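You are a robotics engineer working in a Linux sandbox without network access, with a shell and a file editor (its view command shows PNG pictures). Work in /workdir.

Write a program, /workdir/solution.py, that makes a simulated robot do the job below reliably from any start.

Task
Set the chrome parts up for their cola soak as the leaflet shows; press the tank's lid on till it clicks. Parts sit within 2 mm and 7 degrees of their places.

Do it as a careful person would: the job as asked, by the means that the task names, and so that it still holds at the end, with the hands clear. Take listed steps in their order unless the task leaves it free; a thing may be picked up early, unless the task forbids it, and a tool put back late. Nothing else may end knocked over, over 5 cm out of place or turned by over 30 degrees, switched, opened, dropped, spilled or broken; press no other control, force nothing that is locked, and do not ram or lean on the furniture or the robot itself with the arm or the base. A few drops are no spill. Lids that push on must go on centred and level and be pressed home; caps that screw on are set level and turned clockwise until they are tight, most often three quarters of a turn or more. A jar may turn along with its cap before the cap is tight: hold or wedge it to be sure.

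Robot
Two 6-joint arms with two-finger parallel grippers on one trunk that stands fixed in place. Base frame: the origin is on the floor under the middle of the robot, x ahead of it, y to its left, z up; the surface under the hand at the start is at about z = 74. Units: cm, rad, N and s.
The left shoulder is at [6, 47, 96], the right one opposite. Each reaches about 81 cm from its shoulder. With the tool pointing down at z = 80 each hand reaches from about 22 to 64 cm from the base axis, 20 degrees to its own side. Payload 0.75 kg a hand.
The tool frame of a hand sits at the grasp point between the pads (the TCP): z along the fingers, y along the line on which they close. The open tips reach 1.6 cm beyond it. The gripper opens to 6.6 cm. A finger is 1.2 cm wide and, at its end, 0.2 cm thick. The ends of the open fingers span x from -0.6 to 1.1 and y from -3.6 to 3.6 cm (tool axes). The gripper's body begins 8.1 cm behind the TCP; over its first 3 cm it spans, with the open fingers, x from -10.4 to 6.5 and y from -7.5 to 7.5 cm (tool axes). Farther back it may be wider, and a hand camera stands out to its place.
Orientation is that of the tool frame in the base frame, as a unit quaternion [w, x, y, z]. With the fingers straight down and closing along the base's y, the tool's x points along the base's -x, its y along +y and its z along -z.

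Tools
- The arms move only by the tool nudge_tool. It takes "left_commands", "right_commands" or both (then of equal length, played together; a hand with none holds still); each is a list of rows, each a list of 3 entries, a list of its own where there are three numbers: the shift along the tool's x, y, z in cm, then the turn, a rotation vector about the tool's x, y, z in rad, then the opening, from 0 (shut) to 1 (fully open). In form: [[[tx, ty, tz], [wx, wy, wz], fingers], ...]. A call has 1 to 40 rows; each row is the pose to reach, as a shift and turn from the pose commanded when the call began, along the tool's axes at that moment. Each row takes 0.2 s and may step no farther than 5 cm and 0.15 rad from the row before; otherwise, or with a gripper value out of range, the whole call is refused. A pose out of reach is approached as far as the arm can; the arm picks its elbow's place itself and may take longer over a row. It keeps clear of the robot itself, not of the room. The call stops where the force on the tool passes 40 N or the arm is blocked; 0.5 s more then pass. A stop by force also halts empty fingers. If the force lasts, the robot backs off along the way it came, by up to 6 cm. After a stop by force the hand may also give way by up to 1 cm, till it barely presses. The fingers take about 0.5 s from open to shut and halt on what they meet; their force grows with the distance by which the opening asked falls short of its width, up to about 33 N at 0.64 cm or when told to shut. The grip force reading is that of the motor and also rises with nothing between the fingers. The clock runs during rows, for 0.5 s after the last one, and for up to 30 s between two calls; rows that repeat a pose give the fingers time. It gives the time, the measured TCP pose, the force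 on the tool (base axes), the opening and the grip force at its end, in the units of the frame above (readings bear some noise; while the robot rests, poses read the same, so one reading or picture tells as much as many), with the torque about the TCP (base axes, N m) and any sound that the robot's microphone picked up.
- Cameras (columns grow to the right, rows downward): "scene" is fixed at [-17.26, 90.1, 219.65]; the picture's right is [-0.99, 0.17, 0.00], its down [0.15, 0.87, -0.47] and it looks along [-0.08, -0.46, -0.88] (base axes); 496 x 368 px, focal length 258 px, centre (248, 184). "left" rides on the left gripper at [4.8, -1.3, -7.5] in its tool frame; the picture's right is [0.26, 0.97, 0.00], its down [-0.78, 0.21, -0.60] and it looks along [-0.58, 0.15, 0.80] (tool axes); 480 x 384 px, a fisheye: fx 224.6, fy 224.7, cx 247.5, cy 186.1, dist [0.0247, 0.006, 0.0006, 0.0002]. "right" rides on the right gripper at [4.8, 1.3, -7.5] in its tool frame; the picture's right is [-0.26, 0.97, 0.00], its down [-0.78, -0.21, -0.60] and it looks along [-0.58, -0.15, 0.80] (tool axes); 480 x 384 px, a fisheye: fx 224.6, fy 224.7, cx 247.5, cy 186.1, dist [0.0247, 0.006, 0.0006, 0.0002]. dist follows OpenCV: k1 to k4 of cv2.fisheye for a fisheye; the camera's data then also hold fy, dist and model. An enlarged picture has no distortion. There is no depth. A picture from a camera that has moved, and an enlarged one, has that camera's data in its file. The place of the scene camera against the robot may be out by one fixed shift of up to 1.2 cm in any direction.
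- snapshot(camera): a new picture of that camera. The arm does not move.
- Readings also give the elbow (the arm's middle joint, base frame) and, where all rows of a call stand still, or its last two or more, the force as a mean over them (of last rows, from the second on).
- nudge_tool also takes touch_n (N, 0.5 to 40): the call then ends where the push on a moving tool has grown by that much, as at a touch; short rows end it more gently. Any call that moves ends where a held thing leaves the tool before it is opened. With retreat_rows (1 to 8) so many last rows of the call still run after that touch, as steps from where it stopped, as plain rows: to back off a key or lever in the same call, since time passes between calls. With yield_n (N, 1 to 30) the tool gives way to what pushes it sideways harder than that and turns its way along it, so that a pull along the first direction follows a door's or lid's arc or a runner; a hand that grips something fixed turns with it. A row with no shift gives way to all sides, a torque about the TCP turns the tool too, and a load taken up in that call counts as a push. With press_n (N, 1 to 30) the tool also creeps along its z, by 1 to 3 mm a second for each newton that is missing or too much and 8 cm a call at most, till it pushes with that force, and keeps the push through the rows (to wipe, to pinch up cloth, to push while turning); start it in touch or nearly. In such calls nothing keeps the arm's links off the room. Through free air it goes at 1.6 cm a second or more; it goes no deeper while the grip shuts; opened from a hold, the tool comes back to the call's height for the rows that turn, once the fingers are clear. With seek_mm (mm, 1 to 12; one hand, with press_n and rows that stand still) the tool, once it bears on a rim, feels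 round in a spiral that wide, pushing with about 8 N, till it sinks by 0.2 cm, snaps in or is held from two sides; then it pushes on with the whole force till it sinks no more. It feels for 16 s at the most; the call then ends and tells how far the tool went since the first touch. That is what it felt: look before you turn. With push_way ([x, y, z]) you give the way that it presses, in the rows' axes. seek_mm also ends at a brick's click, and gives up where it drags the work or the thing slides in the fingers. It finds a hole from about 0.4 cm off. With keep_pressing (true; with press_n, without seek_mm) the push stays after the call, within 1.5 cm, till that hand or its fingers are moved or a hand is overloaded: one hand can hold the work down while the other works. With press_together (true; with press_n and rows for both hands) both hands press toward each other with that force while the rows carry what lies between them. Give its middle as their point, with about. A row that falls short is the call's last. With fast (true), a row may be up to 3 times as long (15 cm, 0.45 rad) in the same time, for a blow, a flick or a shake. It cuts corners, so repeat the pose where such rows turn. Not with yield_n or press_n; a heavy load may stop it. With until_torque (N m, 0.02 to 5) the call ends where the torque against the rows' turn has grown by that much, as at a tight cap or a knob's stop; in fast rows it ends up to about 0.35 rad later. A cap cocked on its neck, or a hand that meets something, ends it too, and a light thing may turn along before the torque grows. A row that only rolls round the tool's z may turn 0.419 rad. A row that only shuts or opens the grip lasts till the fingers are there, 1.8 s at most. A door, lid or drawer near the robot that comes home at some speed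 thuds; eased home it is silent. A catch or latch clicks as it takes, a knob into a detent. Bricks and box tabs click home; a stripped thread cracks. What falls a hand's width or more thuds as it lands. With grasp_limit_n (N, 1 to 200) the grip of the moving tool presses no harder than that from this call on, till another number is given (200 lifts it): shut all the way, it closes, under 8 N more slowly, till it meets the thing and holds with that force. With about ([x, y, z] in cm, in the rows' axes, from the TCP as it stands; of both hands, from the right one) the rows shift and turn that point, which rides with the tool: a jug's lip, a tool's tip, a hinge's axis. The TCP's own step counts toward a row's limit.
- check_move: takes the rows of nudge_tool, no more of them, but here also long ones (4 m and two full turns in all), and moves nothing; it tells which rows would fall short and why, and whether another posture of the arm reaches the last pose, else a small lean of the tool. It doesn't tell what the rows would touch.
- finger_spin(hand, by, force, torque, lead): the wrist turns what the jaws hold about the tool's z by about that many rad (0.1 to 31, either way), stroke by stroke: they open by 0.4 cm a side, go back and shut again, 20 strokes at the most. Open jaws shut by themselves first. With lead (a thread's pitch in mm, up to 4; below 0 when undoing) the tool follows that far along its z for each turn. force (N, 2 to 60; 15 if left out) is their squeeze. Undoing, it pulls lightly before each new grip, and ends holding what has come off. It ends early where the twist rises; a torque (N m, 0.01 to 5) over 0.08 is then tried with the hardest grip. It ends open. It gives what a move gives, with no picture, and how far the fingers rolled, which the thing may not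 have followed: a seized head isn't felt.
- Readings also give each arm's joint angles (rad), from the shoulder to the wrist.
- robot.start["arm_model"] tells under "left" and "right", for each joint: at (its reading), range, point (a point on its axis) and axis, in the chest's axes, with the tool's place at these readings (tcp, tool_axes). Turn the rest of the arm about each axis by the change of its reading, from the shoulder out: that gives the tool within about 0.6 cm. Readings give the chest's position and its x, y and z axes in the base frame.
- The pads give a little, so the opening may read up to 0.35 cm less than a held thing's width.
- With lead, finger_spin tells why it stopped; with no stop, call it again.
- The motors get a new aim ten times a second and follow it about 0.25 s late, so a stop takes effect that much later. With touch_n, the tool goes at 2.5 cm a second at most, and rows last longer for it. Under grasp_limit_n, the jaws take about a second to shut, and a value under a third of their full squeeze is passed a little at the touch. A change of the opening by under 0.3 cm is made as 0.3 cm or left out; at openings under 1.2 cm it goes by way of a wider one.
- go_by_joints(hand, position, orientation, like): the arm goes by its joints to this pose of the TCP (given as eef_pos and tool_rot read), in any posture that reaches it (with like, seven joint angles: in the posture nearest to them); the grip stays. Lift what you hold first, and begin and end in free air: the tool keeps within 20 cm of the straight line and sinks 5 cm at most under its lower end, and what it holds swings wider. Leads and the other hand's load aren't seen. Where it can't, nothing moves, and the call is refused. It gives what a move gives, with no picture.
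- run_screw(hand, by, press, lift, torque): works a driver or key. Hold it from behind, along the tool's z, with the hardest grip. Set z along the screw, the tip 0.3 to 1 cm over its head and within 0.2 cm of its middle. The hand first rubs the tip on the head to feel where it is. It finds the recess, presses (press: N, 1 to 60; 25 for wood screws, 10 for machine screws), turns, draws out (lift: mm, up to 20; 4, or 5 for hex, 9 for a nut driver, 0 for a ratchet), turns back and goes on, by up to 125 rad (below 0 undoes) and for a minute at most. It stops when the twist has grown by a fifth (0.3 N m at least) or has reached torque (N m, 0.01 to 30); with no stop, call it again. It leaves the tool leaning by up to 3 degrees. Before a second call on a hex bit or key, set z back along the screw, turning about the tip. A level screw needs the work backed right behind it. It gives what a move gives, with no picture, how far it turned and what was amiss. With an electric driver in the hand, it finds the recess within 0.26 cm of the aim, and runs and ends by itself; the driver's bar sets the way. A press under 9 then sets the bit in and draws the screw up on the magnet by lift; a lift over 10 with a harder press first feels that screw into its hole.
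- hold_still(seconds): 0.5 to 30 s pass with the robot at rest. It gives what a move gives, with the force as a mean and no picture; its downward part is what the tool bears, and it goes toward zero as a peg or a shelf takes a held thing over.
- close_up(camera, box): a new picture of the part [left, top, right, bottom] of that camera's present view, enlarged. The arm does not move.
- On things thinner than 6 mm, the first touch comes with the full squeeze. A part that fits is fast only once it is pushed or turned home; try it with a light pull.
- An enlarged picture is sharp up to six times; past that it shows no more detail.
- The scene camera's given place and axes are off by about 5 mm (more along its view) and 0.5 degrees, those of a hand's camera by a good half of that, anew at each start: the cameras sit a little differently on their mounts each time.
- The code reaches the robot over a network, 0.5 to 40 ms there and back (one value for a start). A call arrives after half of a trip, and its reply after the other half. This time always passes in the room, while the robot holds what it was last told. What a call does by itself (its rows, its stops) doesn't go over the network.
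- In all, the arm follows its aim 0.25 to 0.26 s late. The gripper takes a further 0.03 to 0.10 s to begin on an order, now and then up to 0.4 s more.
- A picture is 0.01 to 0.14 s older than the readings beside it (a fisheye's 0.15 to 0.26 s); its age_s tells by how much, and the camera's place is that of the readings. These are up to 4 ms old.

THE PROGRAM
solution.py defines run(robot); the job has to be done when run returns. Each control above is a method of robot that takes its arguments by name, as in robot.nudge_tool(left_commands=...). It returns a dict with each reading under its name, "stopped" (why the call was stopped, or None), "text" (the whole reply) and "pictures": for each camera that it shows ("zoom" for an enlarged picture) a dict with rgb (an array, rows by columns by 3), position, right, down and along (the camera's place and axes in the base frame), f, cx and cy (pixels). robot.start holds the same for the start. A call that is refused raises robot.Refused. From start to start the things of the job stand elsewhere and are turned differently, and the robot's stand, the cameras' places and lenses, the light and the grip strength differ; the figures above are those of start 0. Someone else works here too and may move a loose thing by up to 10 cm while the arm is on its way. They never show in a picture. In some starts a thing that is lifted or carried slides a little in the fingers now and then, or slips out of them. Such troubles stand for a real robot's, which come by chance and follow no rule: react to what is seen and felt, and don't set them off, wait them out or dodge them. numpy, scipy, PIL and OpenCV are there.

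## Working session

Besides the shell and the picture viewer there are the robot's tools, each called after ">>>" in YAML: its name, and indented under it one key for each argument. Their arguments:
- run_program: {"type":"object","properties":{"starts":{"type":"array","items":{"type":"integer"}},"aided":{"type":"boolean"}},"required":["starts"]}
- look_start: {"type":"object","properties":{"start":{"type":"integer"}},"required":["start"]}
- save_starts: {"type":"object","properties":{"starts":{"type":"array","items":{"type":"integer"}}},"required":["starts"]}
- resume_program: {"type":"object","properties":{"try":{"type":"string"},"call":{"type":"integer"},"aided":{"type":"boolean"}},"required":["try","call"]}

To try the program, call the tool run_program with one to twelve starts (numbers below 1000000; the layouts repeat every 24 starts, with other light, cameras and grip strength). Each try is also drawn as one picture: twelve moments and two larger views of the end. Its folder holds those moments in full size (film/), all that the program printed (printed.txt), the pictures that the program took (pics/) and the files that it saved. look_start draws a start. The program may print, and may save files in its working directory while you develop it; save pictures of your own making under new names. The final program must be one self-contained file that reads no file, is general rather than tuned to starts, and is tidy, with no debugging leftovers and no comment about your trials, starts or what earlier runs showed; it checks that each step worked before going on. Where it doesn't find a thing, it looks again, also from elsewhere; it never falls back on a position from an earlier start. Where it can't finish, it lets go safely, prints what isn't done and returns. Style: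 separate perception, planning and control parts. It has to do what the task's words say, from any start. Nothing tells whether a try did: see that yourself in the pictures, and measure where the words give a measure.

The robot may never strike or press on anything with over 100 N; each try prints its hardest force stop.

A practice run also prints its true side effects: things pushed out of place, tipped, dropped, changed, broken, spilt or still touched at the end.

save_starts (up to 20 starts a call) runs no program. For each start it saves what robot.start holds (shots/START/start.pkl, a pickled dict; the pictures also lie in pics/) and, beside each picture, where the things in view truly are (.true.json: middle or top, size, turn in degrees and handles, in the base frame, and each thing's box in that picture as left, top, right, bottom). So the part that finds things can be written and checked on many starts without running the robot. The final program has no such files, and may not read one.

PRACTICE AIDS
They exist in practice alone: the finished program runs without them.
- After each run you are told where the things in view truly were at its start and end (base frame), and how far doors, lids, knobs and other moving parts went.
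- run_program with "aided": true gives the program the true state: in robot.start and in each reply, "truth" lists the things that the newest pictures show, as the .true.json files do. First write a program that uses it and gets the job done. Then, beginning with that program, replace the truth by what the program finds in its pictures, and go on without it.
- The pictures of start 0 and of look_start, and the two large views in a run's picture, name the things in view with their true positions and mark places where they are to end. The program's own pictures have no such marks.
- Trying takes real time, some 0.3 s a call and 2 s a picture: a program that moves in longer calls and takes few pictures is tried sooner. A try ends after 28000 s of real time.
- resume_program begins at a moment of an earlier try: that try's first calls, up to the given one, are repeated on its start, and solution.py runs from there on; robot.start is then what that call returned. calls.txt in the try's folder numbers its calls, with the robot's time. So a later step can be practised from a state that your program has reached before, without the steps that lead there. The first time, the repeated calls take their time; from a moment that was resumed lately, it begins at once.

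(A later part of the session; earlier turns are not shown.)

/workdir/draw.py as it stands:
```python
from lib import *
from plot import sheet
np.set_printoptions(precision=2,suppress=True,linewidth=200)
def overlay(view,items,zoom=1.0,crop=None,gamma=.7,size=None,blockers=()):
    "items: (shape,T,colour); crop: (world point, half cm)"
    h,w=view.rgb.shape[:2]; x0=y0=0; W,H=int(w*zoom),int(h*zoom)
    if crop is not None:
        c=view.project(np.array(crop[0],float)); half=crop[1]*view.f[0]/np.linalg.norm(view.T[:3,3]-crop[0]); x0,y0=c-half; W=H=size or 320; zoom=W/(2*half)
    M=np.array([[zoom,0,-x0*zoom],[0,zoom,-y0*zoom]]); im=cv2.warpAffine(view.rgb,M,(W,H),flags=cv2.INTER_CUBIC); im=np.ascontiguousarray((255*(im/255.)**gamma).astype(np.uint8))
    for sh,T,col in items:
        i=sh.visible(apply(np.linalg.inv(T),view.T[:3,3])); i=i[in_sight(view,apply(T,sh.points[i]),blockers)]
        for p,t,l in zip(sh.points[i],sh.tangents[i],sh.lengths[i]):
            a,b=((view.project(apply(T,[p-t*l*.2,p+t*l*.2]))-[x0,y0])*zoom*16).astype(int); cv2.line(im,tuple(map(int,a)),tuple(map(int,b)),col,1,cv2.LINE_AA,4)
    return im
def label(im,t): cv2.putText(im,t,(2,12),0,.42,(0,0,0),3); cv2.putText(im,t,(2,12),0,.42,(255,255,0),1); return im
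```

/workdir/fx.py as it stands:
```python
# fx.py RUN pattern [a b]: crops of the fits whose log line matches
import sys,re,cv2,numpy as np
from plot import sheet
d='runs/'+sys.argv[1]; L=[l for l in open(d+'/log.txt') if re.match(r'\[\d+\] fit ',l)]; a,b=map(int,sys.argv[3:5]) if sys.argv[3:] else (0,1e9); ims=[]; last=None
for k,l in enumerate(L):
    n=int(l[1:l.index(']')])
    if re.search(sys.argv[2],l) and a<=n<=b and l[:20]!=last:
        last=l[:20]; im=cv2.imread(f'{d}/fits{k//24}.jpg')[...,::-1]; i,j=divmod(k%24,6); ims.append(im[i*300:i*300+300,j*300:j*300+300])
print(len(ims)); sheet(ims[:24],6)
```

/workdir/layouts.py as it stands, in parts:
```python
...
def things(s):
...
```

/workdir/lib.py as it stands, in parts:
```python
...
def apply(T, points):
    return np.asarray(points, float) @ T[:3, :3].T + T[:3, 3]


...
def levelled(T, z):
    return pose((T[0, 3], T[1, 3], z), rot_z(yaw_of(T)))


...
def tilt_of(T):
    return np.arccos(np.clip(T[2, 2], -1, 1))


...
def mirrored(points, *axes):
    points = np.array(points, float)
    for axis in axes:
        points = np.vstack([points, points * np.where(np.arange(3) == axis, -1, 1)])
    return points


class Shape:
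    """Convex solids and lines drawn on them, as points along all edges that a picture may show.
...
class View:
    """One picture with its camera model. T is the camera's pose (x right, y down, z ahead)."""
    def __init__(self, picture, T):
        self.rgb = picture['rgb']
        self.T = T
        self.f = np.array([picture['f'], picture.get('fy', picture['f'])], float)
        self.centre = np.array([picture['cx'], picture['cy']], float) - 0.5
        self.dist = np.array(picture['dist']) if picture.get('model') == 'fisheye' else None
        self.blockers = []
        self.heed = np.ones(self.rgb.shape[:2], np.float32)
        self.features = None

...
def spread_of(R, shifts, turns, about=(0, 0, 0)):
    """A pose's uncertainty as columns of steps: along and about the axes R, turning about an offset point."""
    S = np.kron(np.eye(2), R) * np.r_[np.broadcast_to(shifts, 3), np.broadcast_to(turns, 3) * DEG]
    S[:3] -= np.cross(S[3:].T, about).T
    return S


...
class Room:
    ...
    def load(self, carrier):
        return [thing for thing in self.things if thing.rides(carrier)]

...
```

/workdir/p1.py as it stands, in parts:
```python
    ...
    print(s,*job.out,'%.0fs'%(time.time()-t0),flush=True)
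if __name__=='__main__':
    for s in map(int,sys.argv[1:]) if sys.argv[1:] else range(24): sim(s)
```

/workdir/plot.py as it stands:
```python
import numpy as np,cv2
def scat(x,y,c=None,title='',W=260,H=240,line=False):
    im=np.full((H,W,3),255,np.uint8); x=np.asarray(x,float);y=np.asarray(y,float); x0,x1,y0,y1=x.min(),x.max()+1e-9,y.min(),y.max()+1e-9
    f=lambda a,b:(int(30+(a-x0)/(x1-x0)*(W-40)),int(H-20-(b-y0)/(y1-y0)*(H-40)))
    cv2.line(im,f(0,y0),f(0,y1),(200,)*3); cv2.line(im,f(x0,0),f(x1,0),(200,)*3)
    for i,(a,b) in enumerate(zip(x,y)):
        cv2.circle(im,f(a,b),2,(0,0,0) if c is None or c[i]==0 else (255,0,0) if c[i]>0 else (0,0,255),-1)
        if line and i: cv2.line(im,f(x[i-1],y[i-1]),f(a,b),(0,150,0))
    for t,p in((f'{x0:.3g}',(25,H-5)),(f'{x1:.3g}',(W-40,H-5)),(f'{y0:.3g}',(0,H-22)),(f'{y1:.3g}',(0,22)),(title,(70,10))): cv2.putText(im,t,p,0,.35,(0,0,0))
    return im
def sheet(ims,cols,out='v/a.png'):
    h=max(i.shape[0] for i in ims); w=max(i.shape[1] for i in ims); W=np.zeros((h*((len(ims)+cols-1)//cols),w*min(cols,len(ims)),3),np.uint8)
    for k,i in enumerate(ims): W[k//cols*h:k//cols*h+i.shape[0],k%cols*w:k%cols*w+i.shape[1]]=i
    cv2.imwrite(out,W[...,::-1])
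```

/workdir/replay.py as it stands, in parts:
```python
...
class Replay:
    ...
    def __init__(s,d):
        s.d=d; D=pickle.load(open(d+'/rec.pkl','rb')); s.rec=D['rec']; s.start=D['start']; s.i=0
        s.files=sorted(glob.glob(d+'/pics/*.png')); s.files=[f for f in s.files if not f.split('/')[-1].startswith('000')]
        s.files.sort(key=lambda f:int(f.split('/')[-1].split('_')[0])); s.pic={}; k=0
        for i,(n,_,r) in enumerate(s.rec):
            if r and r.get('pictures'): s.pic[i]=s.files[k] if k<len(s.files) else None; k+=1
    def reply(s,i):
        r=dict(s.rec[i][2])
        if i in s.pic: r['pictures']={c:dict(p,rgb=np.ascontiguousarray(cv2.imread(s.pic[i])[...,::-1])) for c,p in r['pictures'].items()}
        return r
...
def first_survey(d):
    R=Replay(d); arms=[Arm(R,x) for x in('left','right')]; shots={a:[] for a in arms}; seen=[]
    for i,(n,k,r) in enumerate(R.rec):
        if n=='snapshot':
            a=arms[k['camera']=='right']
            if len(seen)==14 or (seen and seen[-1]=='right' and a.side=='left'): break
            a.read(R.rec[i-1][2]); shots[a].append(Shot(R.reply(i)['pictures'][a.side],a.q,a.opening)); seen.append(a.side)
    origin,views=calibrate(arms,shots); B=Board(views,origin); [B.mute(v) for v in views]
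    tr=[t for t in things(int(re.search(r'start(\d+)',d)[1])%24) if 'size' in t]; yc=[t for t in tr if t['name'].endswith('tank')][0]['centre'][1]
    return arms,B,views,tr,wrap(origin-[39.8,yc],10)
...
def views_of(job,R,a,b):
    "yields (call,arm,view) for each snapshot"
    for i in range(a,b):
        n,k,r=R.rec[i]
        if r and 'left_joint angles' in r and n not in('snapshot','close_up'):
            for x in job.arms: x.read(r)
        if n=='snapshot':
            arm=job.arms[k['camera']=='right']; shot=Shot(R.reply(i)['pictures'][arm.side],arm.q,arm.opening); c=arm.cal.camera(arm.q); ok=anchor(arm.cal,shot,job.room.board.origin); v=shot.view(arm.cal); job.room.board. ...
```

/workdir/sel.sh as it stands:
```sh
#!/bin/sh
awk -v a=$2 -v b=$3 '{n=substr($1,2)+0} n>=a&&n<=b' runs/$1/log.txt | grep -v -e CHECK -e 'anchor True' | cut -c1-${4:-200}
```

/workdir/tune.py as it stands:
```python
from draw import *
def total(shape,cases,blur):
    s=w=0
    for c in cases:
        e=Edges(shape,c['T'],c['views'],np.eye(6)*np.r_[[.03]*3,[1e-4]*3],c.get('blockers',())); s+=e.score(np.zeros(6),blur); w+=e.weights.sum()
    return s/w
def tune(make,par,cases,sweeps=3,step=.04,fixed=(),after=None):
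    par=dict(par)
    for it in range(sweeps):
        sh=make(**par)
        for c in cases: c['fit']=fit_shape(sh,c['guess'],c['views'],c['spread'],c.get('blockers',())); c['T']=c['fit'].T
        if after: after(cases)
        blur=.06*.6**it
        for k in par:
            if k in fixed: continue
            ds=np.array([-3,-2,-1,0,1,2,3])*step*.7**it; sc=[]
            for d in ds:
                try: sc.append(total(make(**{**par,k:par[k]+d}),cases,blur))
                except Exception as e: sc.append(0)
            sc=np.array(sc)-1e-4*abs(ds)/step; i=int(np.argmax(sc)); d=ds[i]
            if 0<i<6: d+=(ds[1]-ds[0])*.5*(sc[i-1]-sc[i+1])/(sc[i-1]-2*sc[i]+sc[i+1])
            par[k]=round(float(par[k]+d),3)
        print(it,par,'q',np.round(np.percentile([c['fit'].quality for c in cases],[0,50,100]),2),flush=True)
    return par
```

View /workdir/v/a.png

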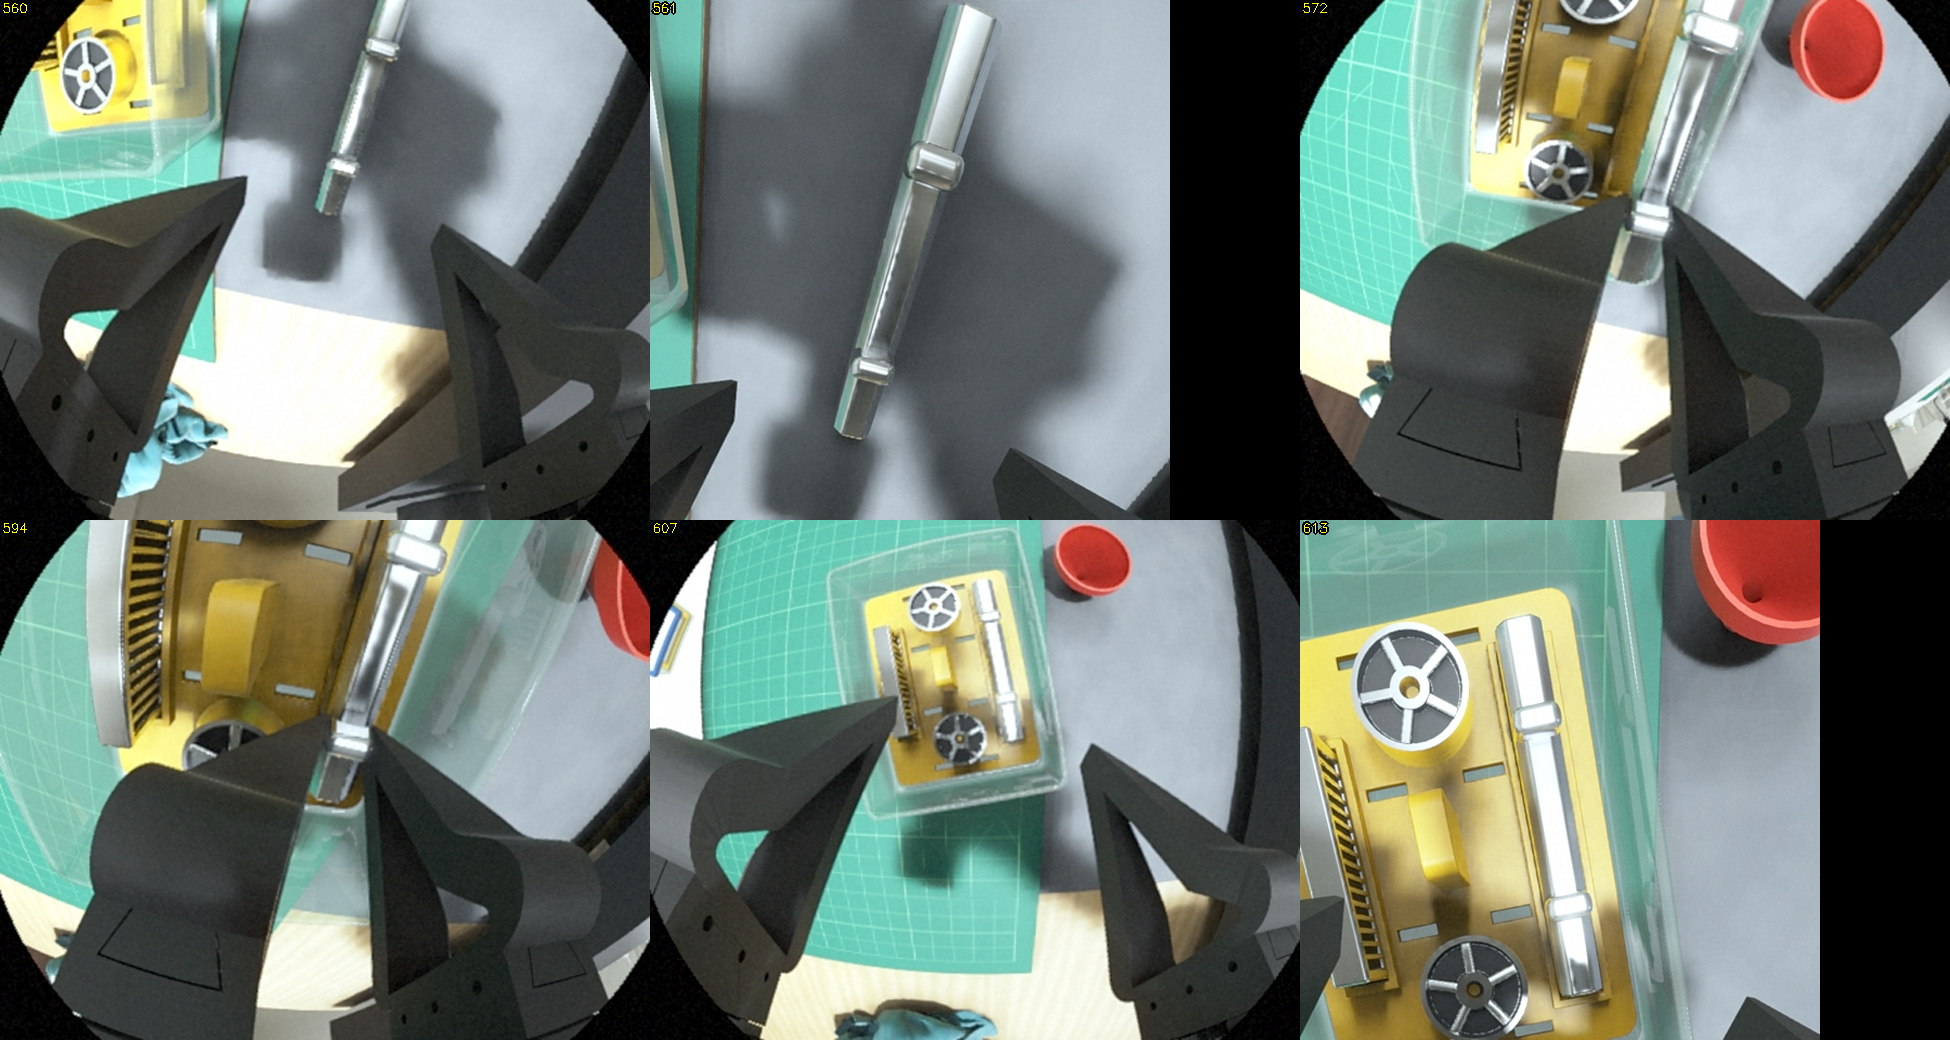

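```bash
cd /workdir; cat > q2.py <<'E'
from replay import *
import sys
def fit_cases(run,pat,a=0,b=1e9):
    R=Replay('runs/'+run); out=[]; last=None
    for f in pickle.load(open(f'runs/{run}/fits.pkl','rb')):
        if re.fullmatch(pat,f['name']) and a<=f['n']<=b and f['n']!=last:
            last=f['n']; n=f['n']-1
            while R.rec[n][0]!=('close_up' if f['zoom'] else 'snapshot'): n-=1
            p=list(R.reply(n)['pictures'].values())[0]; v=View(p,f['cam']); v.blockers=[(getattr(lib,s),T,m) for s,T,m in f['blockers']]
            out.append(dict(f,views=[v],run=run,opening=R.rec[n][2]))
    return out
if __name__=='__main__':
    ims=[]
    for run in sorted(glob.glob('runs/026*')):
        run=run[5:]
        for c in fit_cases(run,'bumper')[:40:4][:3]:
            ims.append(label(overlay(c['views'][0],[],crop=(apply(c['T'],(0,0,1.3)),6.5),size=480),f"{run} {c['n']}"))
    sheet(ims[:16],4)
E
python3 q2.py; python3 - <<'E'
from replay import *
R=Replay('runs/026_start2')
print([(i+1,r['left_opening']) for i,(n,k,r) in enumerate(R.rec) if 563<i<597 and r and 'left_opening' in r])
E
```

```text
[(565, 3.0), (566, 3.0), (567, 1.34), (568, 1.34), (569, 1.34), (570, 1.34), (571, 1.34), (574, 1.34), (575, 1.34), (576, 1.34), (577, 1.34), (578, 1.34), (579, 1.34), (581, 1.34), (582, 1.34), (583, 1.34), (584, 1.34), (585, 1.34), (586, 1.34), (587, 1.34), (588, 1.34), (589, 1.34), (590, 1.34), (591, 1.34), (592, 1.34), (593, 1.34), (595, 1.34), (596, 1.85), (597, 1.85)]
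```

View /workdir/v/a.png

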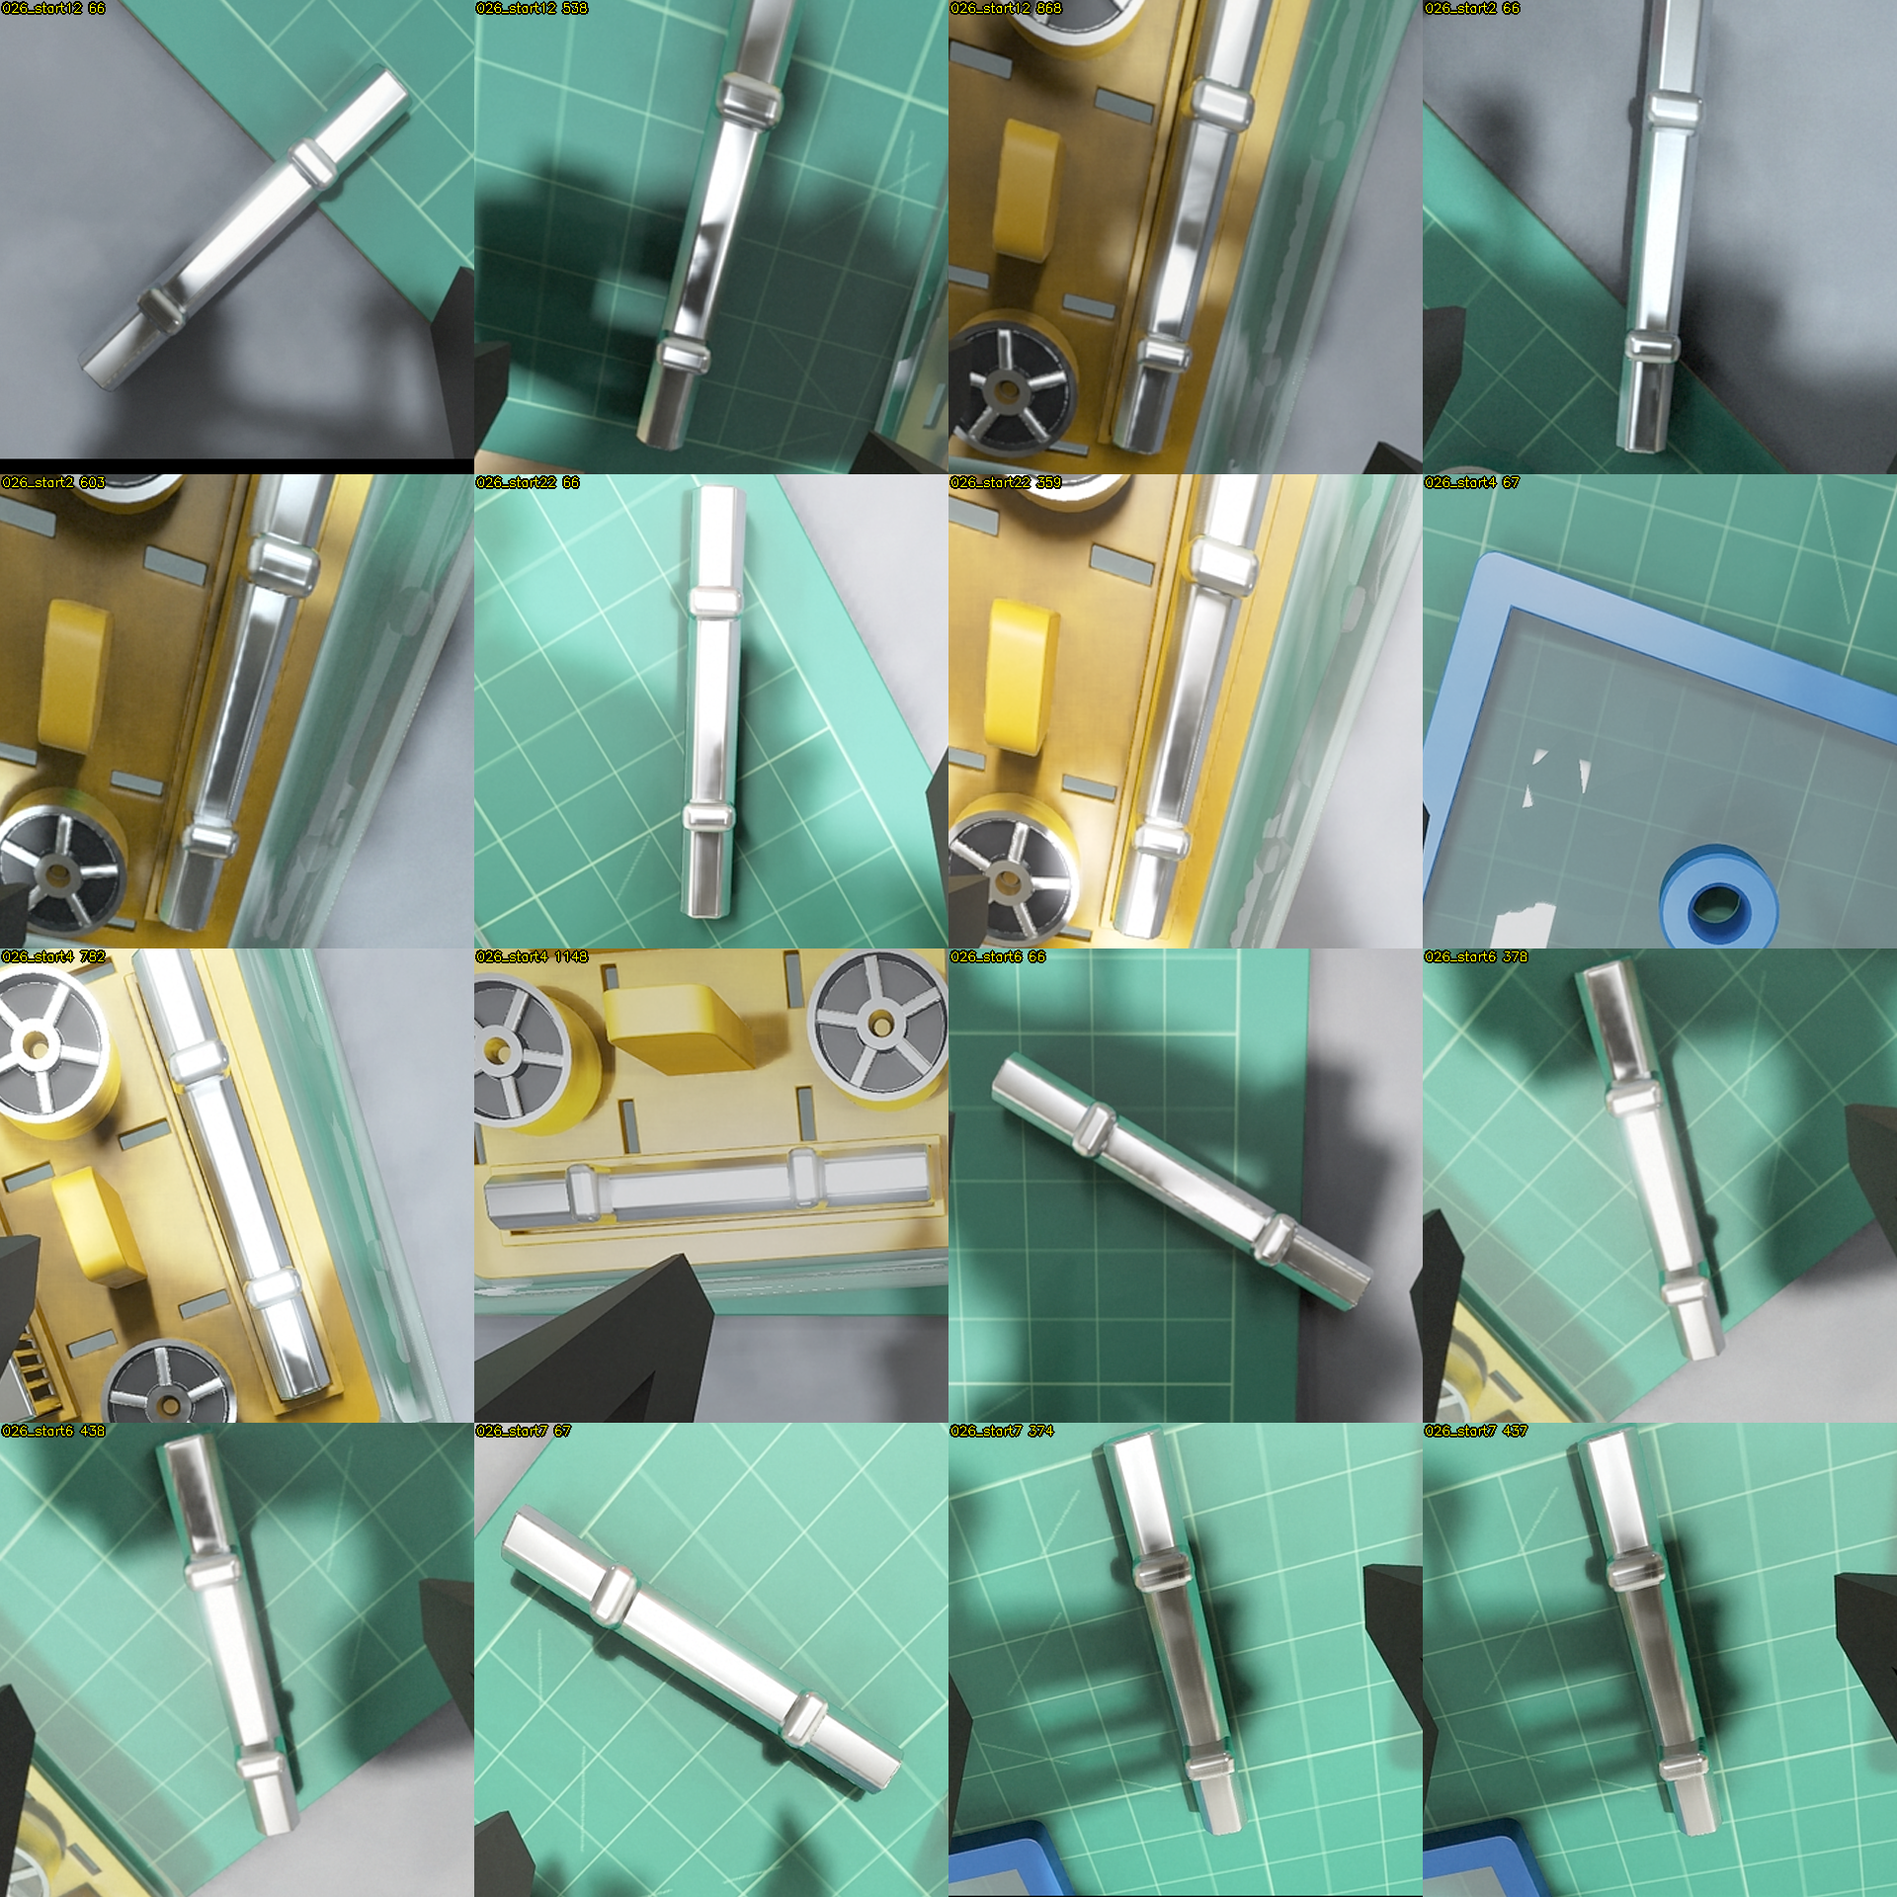

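```bash
cd /workdir; python3 - <<'E'
from layouts import *
for t in things(2):
    if 'size' in t: print(t['name'],t['size'],t.get('foot_top_z'),t['centre'])
E
cat > q3.py <<'E'
from q2 import *
from tune import *
cases=[]
for run in sorted(glob.glob('runs/026*')):
    run=run[5:]
    if not glob.glob(f'runs/{run}/fits.pkl'): continue
    seen=[]
    for c in fit_cases(run,'bumper'):
        if c['q']>.3 and tilt_of(c['T'])<.03 and abs(c['T'][2,3]-74.6)<.08 and c['zoom'] and all(np.linalg.norm(c['cam'][:3,3]-s)>1.5 for s in seen):
            seen.append(c['cam'][:3,3]); c['guess']=levelled(c['T'],74.6); c['spread']=spread_of(np.eye(3),(.12,.12,.01),(.1,.1,1)); c['blockers']=(); cases.append(c)
print(len(cases))
def make(L=5.58,wt=.385,ht=1.9,ws=.67,hs=1.25,ox=2.7,ot=.37,ow=.69,oh=2.62,c=.18,cz=.18,ol=1.0):
    return Shape([mirrored([(L,ws,0),(L,ws,hs),(L,wt,ht)],0,1)]+[mirrored([(ot,ow-c,ol),(ot-c,ow,ol),(ot,ow-c,oh-cz),(ot-c,ow,oh-cz),(ot-c,ow-c,oh)],0,1)+[x,0,0] for x in(-ox,ox)])
if __name__=='__main__':
    par=tune(make,dict(L=5.58,wt=.385,ht=1.9,ws=.67,hs=1.25,ox=2.7,ot=.37,ow=.69,oh=2.62,c=.18,cz=.18),cases,4,fixed=('oh',))
    sh=make(**par); sheet([overlay(c['views'][0],[(sh,c['T'],(255,0,255))],crop=(apply(c['T'],(2.7*(-1)**k,0,1.6)),3.3),size=620) for k,c in enumerate(cases[:9])],3)
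E
time python3 q3.py
```

```text
yellow soak rack [15.0, 11.0, 4.6] [74.6, 79.2] [61.8, 17.7, 76.9]
large chrome rim [3.6, 3.4, 1.8] [74.6, 76.4] [41.0, 27.3, 75.5]
large chrome rim [3.6, 3.4, 1.8] [74.6, 76.4] [45.1, 6.3, 75.5]
large chrome grille [7.6, 1.2, 3.0] [74.6, 77.6] [50.3, 22.8, 76.1]
long chrome bumper [11.2, 1.4, 2.7] [74.0, 77.6] [35.8, 4.6, 75.8]
small red funnel [5.4, 5.4, 5.1] [74.0, 79.1] [35.1, -4.9, 76.5]
blue tank lid [17.1, 13.1, 2.8] [74.6, 77.4] [60.9, -29.5, 76.0]
wooden funnel stand [4.8, 4.6, 2.0] [74.6, 76.6] [45.3, -25.5, 75.6]
glass soak tank [16.4, 12.4, 6.2] [74.6, 80.8] [57.8, -4.0, 77.7]
shipping label [7.6, 11.4, 0.0] [81.4, 81.6] [45.5, -48.0, 81.5]
12
0 {'L': 5.564, 'wt': 0.401, 'ht': 1.877, 'ws': 0.687, 'hs': 1.26, 'ox': 2.7, 'ot': 0.362, 'ow': 0.68, 'oh': 2.62, 'c': 0.245, 'cz': 0.163} q [0.41 0.5  0.57]
1 {'L': 5.566, 'wt': 0.403, 'ht': 1.887, 'ws': 0.69, 'hs': 1.283, 'ox': 2.707, 'ot': 0.403, 'ow': 0.707, 'oh': 2.62, 'c': 0.255, 'cz': 0.177} q [0.42 0.53 0.61]
2 {'L': 5.569, 'wt': 0.405, 'ht': 1.895, 'ws': 0.69, 'hs': 1.318, 'ox': 2.703, 'ot': 0.403, 'ow': 0.714, 'oh': 2.62, 'c': 0.26, 'cz': 0.168} q [0.44 0.56 0.66]
3 {'L': 5.568, 'wt': 0.407, 'ht': 1.899, 'ws': 0.69, 'hs': 1.336, 'ox': 2.702, 'ot': 0.401, 'ow': 0.718, 'oh': 2.62, 'c': 0.255, 'cz': 0.175} q [0.44 0.56 0.66]
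real	0m21.369s
user	0m21.478s
sys	0m0.116s
```

View /workdir/v/a.png

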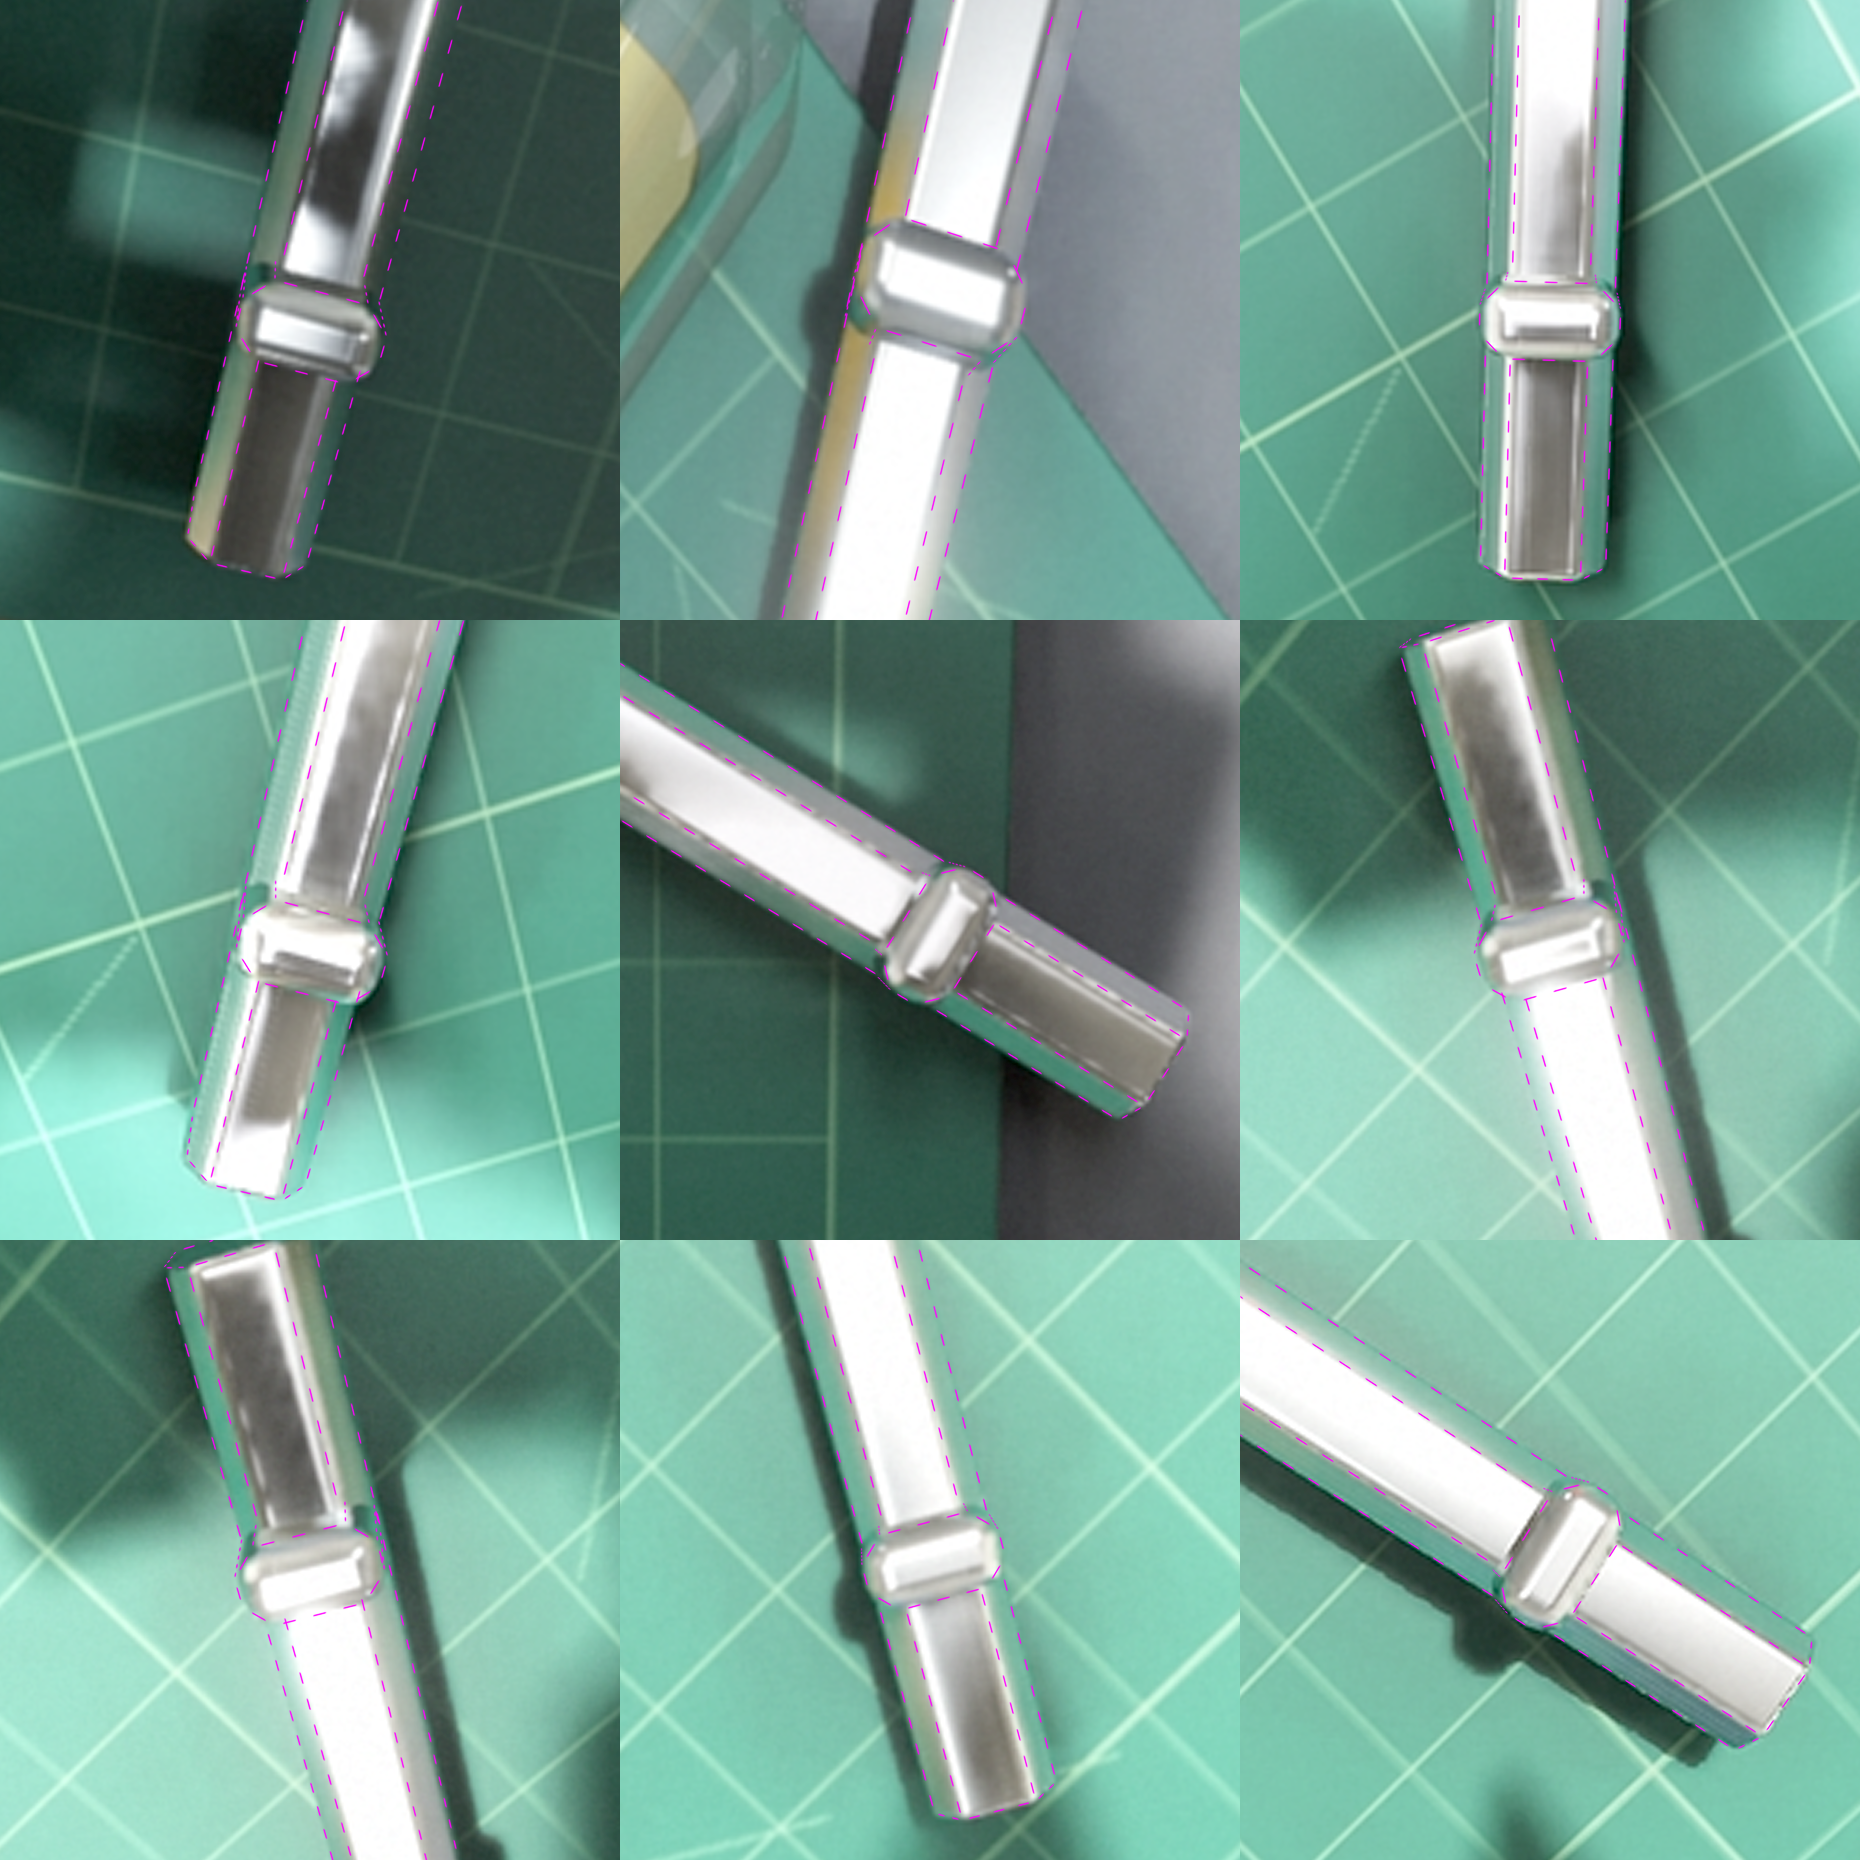

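```bash
cd /workdir; ./sel.sh 026_start2 310 462 210 | grep -v settle; python3 fx.py 026_start2 'grille' 310 560
```

```text
[314] fit grille q0.66 seen 26 (0.1 -0.4 0.0 mm; -0.0 0.1 -0.2 deg)
[320] insert left grille grille 
[327] fit grille held q0.70 seen 15 (0.6 0.8 -1.6 mm; 0.1 0.0 0.4 deg)
[327] fit grille held q0.75 seen 14 (0.8 -0.8 -4.2 mm; -2.7 -0.8 0.6 deg)
[328] fit rack q0.67 seen 101 (-0.4 -0.1 0.4 mm; -0.1 -0.1 0.1 deg)
[336] fit grille held q0.72 seen 16 (0.0 0.4 -0.2 mm; 0.6 0.1 0.1 deg)
[336] fit grille held q0.78 seen 15 (-0.0 0.8 -0.6 mm; 1.5 0.1 0.0 deg)
[336] fit rack q0.63 seen 90 (0.1 -0.1 0.5 mm; -0.2 0.1 -0.0 deg)
[346] sunk 0.32 -0.3 1.0 7.5 | 0.8 -0.8 5.4 | 0.6 -0.6 3.9 | 0.5 -0.5 3.5 | -0.2 0.0 3.3 p2.6 F4 | -0.2 0.1 3.2 p5.2 F6
[349] fit grille held q0.65 seen 12 (0.1 0.1 -0.3 mm; 0.4 0.0 -0.0 deg)
[349] fit grille held q0.71 seen 10 (0.0 0.2 -0.6 mm; 1.5 0.2 -0.1 deg)
[349] fit rack q0.62 seen 88 (-0.6 -0.2 0.4 mm; -0.1 0.1 -0.0 deg)
[353] fit grille held q0.76 seen 15 (-0.1 0.1 -0.0 mm; 0.2 0.1 -0.0 deg)
[353] fit grille held q0.77 seen 14 (-0.1 0.3 0.1 mm; 0.8 0.1 -0.0 deg)
[353] fit rack q0.65 seen 91 (-0.2 -0.5 0.5 mm; -0.2 0.1 -0.1 deg)
[362] sunk 0.29 0.7 -0.1 9.2 | -1.4 1.7 4.9 | -1.1 1.4 3.1 | 0.1 0.4 3.0 | 0.0 -0.0 2.9 p2.6 F6
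[365] fit grille held q0.69 seen 11 (-0.1 0.4 -0.1 mm; 0.5 0.1 0.2 deg)
[365] fit grille held q0.73 seen 11 (-0.1 0.8 -0.2 mm; 1.6 0.2 0.1 deg)
[365] fit rack q0.64 seen 87 (-0.7 -0.1 0.4 mm; -0.2 0.1 0.4 deg)
[369] fit grille held q0.75 seen 15 (-0.3 0.2 0.1 mm; 0.4 0.5 -0.0 deg)
[369] fit grille held q0.76 seen 15 (-0.4 0.5 0.0 mm; 1.3 0.7 -0.1 deg)
[369] fit rack q0.66 seen 91 (-0.2 0.1 0.5 mm; -0.2 0.1 0.1 deg)
[378] sunk 0.28 -0.3 1.0 6.9 | -0.6 1.6 3.4 | 0.0 0.4 3.1 | 0.1 0.1 3.1 p2.6 F4 | -0.1 0.3 2.8 p5.2 F6
[381] fit grille held q0.72 seen 11 (-0.1 0.2 -0.2 mm; 0.3 0.1 0.0 deg)
[381] fit grille held q0.74 seen 11 (-0.1 0.4 -0.3 mm; 0.9 0.2 -0.0 deg)
[381] fit rack q0.63 seen 88 (0.3 -0.0 0.5 mm; -0.2 0.1 0.3 deg)
[388] fit grille held q0.76 seen 15 (-0.1 0.2 0.0 mm; 0.4 0.2 0.0 deg)
[388] fit grille held q0.79 seen 14 (-0.1 0.4 0.1 mm; 0.9 0.2 0.0 deg)
[388] fit rack q0.64 seen 93 (-0.3 0.6 0.4 mm; -0.2 0.1 0.1 deg)
[398] sunk 0.59 0.6 0.4 9.3 | 0.8 0.7 8.8 | 0.8 0.7 8.4 p2.6 F4 | 1.1 1.8 6.6 p5.2 F6 | 1.8 0.6 5.8 p3.2 F7 | 1.9 0.4 5.9 p1.2 F5
[401] fit grille held q0.66 seen 11 (0.1 -0.4 -0.1 mm; -0.3 -0.0 -0.6 deg)
[401] fit grille held q0.73 seen 12 (0.2 -1.3 -0.4 mm; -2.2 -0.3 -0.5 deg)
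[401] fit rack q0.64 seen 89 (1.1 -0.7 0.5 mm; -0.2 0.1 0.0 deg)
[407] fit grille held q0.75 seen 15 (-0.1 -0.3 0.0 mm; -0.3 0.2 -0.0 deg)
[407] fit grille held q0.74 seen 15 (-0.2 -0.1 -0.2 mm; 0.2 0.3 0.0 deg)
[407] fit rack q0.67 seen 90 (-0.8 0.0 0.5 mm; -0.2 0.1 0.1 deg)
[414] sunk 0.61 0.5 0.8 6.8 | 0.9 0.4 6.5 | 1.0 0.0 6.1 p2.6 F5
[417] fit grille held q0.66 seen 11 (0.0 0.0 -0.2 mm; -0.1 -0.0 -0.1 deg)
[417] fit grille held q0.65 seen 11 (-0.0 0.8 -1.1 mm; 2.2 0.3 0.0 deg)
[417] fit rack q0.65 seen 88 (0.4 -0.7 0.5 mm; -0.2 0.1 0.0 deg)
[424] fit grille held q0.75 seen 15 (0.0 -0.1 0.0 mm; -0.2 -0.1 0.1 deg)
[424] fit grille held q0.74 seen 15 (-0.0 0.2 -0.3 mm; 0.7 0.1 0.1 deg)
[424] fit rack q0.67 seen 92 (-0.2 0.1 0.5 mm; -0.2 0.1 0.2 deg)
[434] sunk 0.55 0.1 -0.4 10.5 | 0.5 0.0 8.6 p2.6 F2 | 0.4 1.1 6.1 p0.6 F1 | 1.2 -0.7 6.4 | 0.8 -0.2 5.9 p2.6 F3 | 0.6 -0.3 5.5 p5.2 F11
[437] fit grille held q0.66 seen 11 (0.0 -0.1 -0.1 mm; -0.2 -0.0 -0.4 deg)
[437] fit grille held q0.69 seen 11 (-0.0 0.8 -1.2 mm; 2.4 0.3 -0.2 deg)
[437] fit rack q0.66 seen 89 (-0.0 -0.3 0.6 mm; -0.2 0.1 -0.0 deg)
[441] fit grille held q0.74 seen 15 (0.0 -0.1 0.2 mm; -0.2 -0.1 0.1 deg)
[441] fit grille held q0.73 seen 15 (-0.2 0.8 -0.8 mm; 2.6 0.6 0.2 deg)
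[441] fit rack q0.66 seen 89 (0.1 -0.0 0.5 mm; -0.2 0.2 -0.1 deg)
[447] sunk 0.59 0.0 0.3 8.7 | 0.7 -0.5 8.3 | -0.2 1.6 5.7 p2.6 F2 | 0.9 0.1 6.1 p0.6 F3 | 0.9 -0.1 5.9 p3.2 F5
[450] fit grille held q0.65 seen 11 (0.1 -0.1 -0.1 mm; -0.2 -0.3 0.1 deg)
[450] fit grille held q0.65 seen 11 (0.1 0.8 -1.1 mm; 2.3 0.2 0.2 deg)
[450] fit rack q0.66 seen 88 (-0.1 0.0 0.5 mm; -0.2 0.1 -0.0 deg)
[450] put_away left grille
[457] sunk 0.40 0.7 -0.9 5.3 | 0.6 -0.6 4.1 p2.6 F4 | 0.5 -0.6 4.0 p0.6 F4
[457] release left grille
[462] take_stock
21
```

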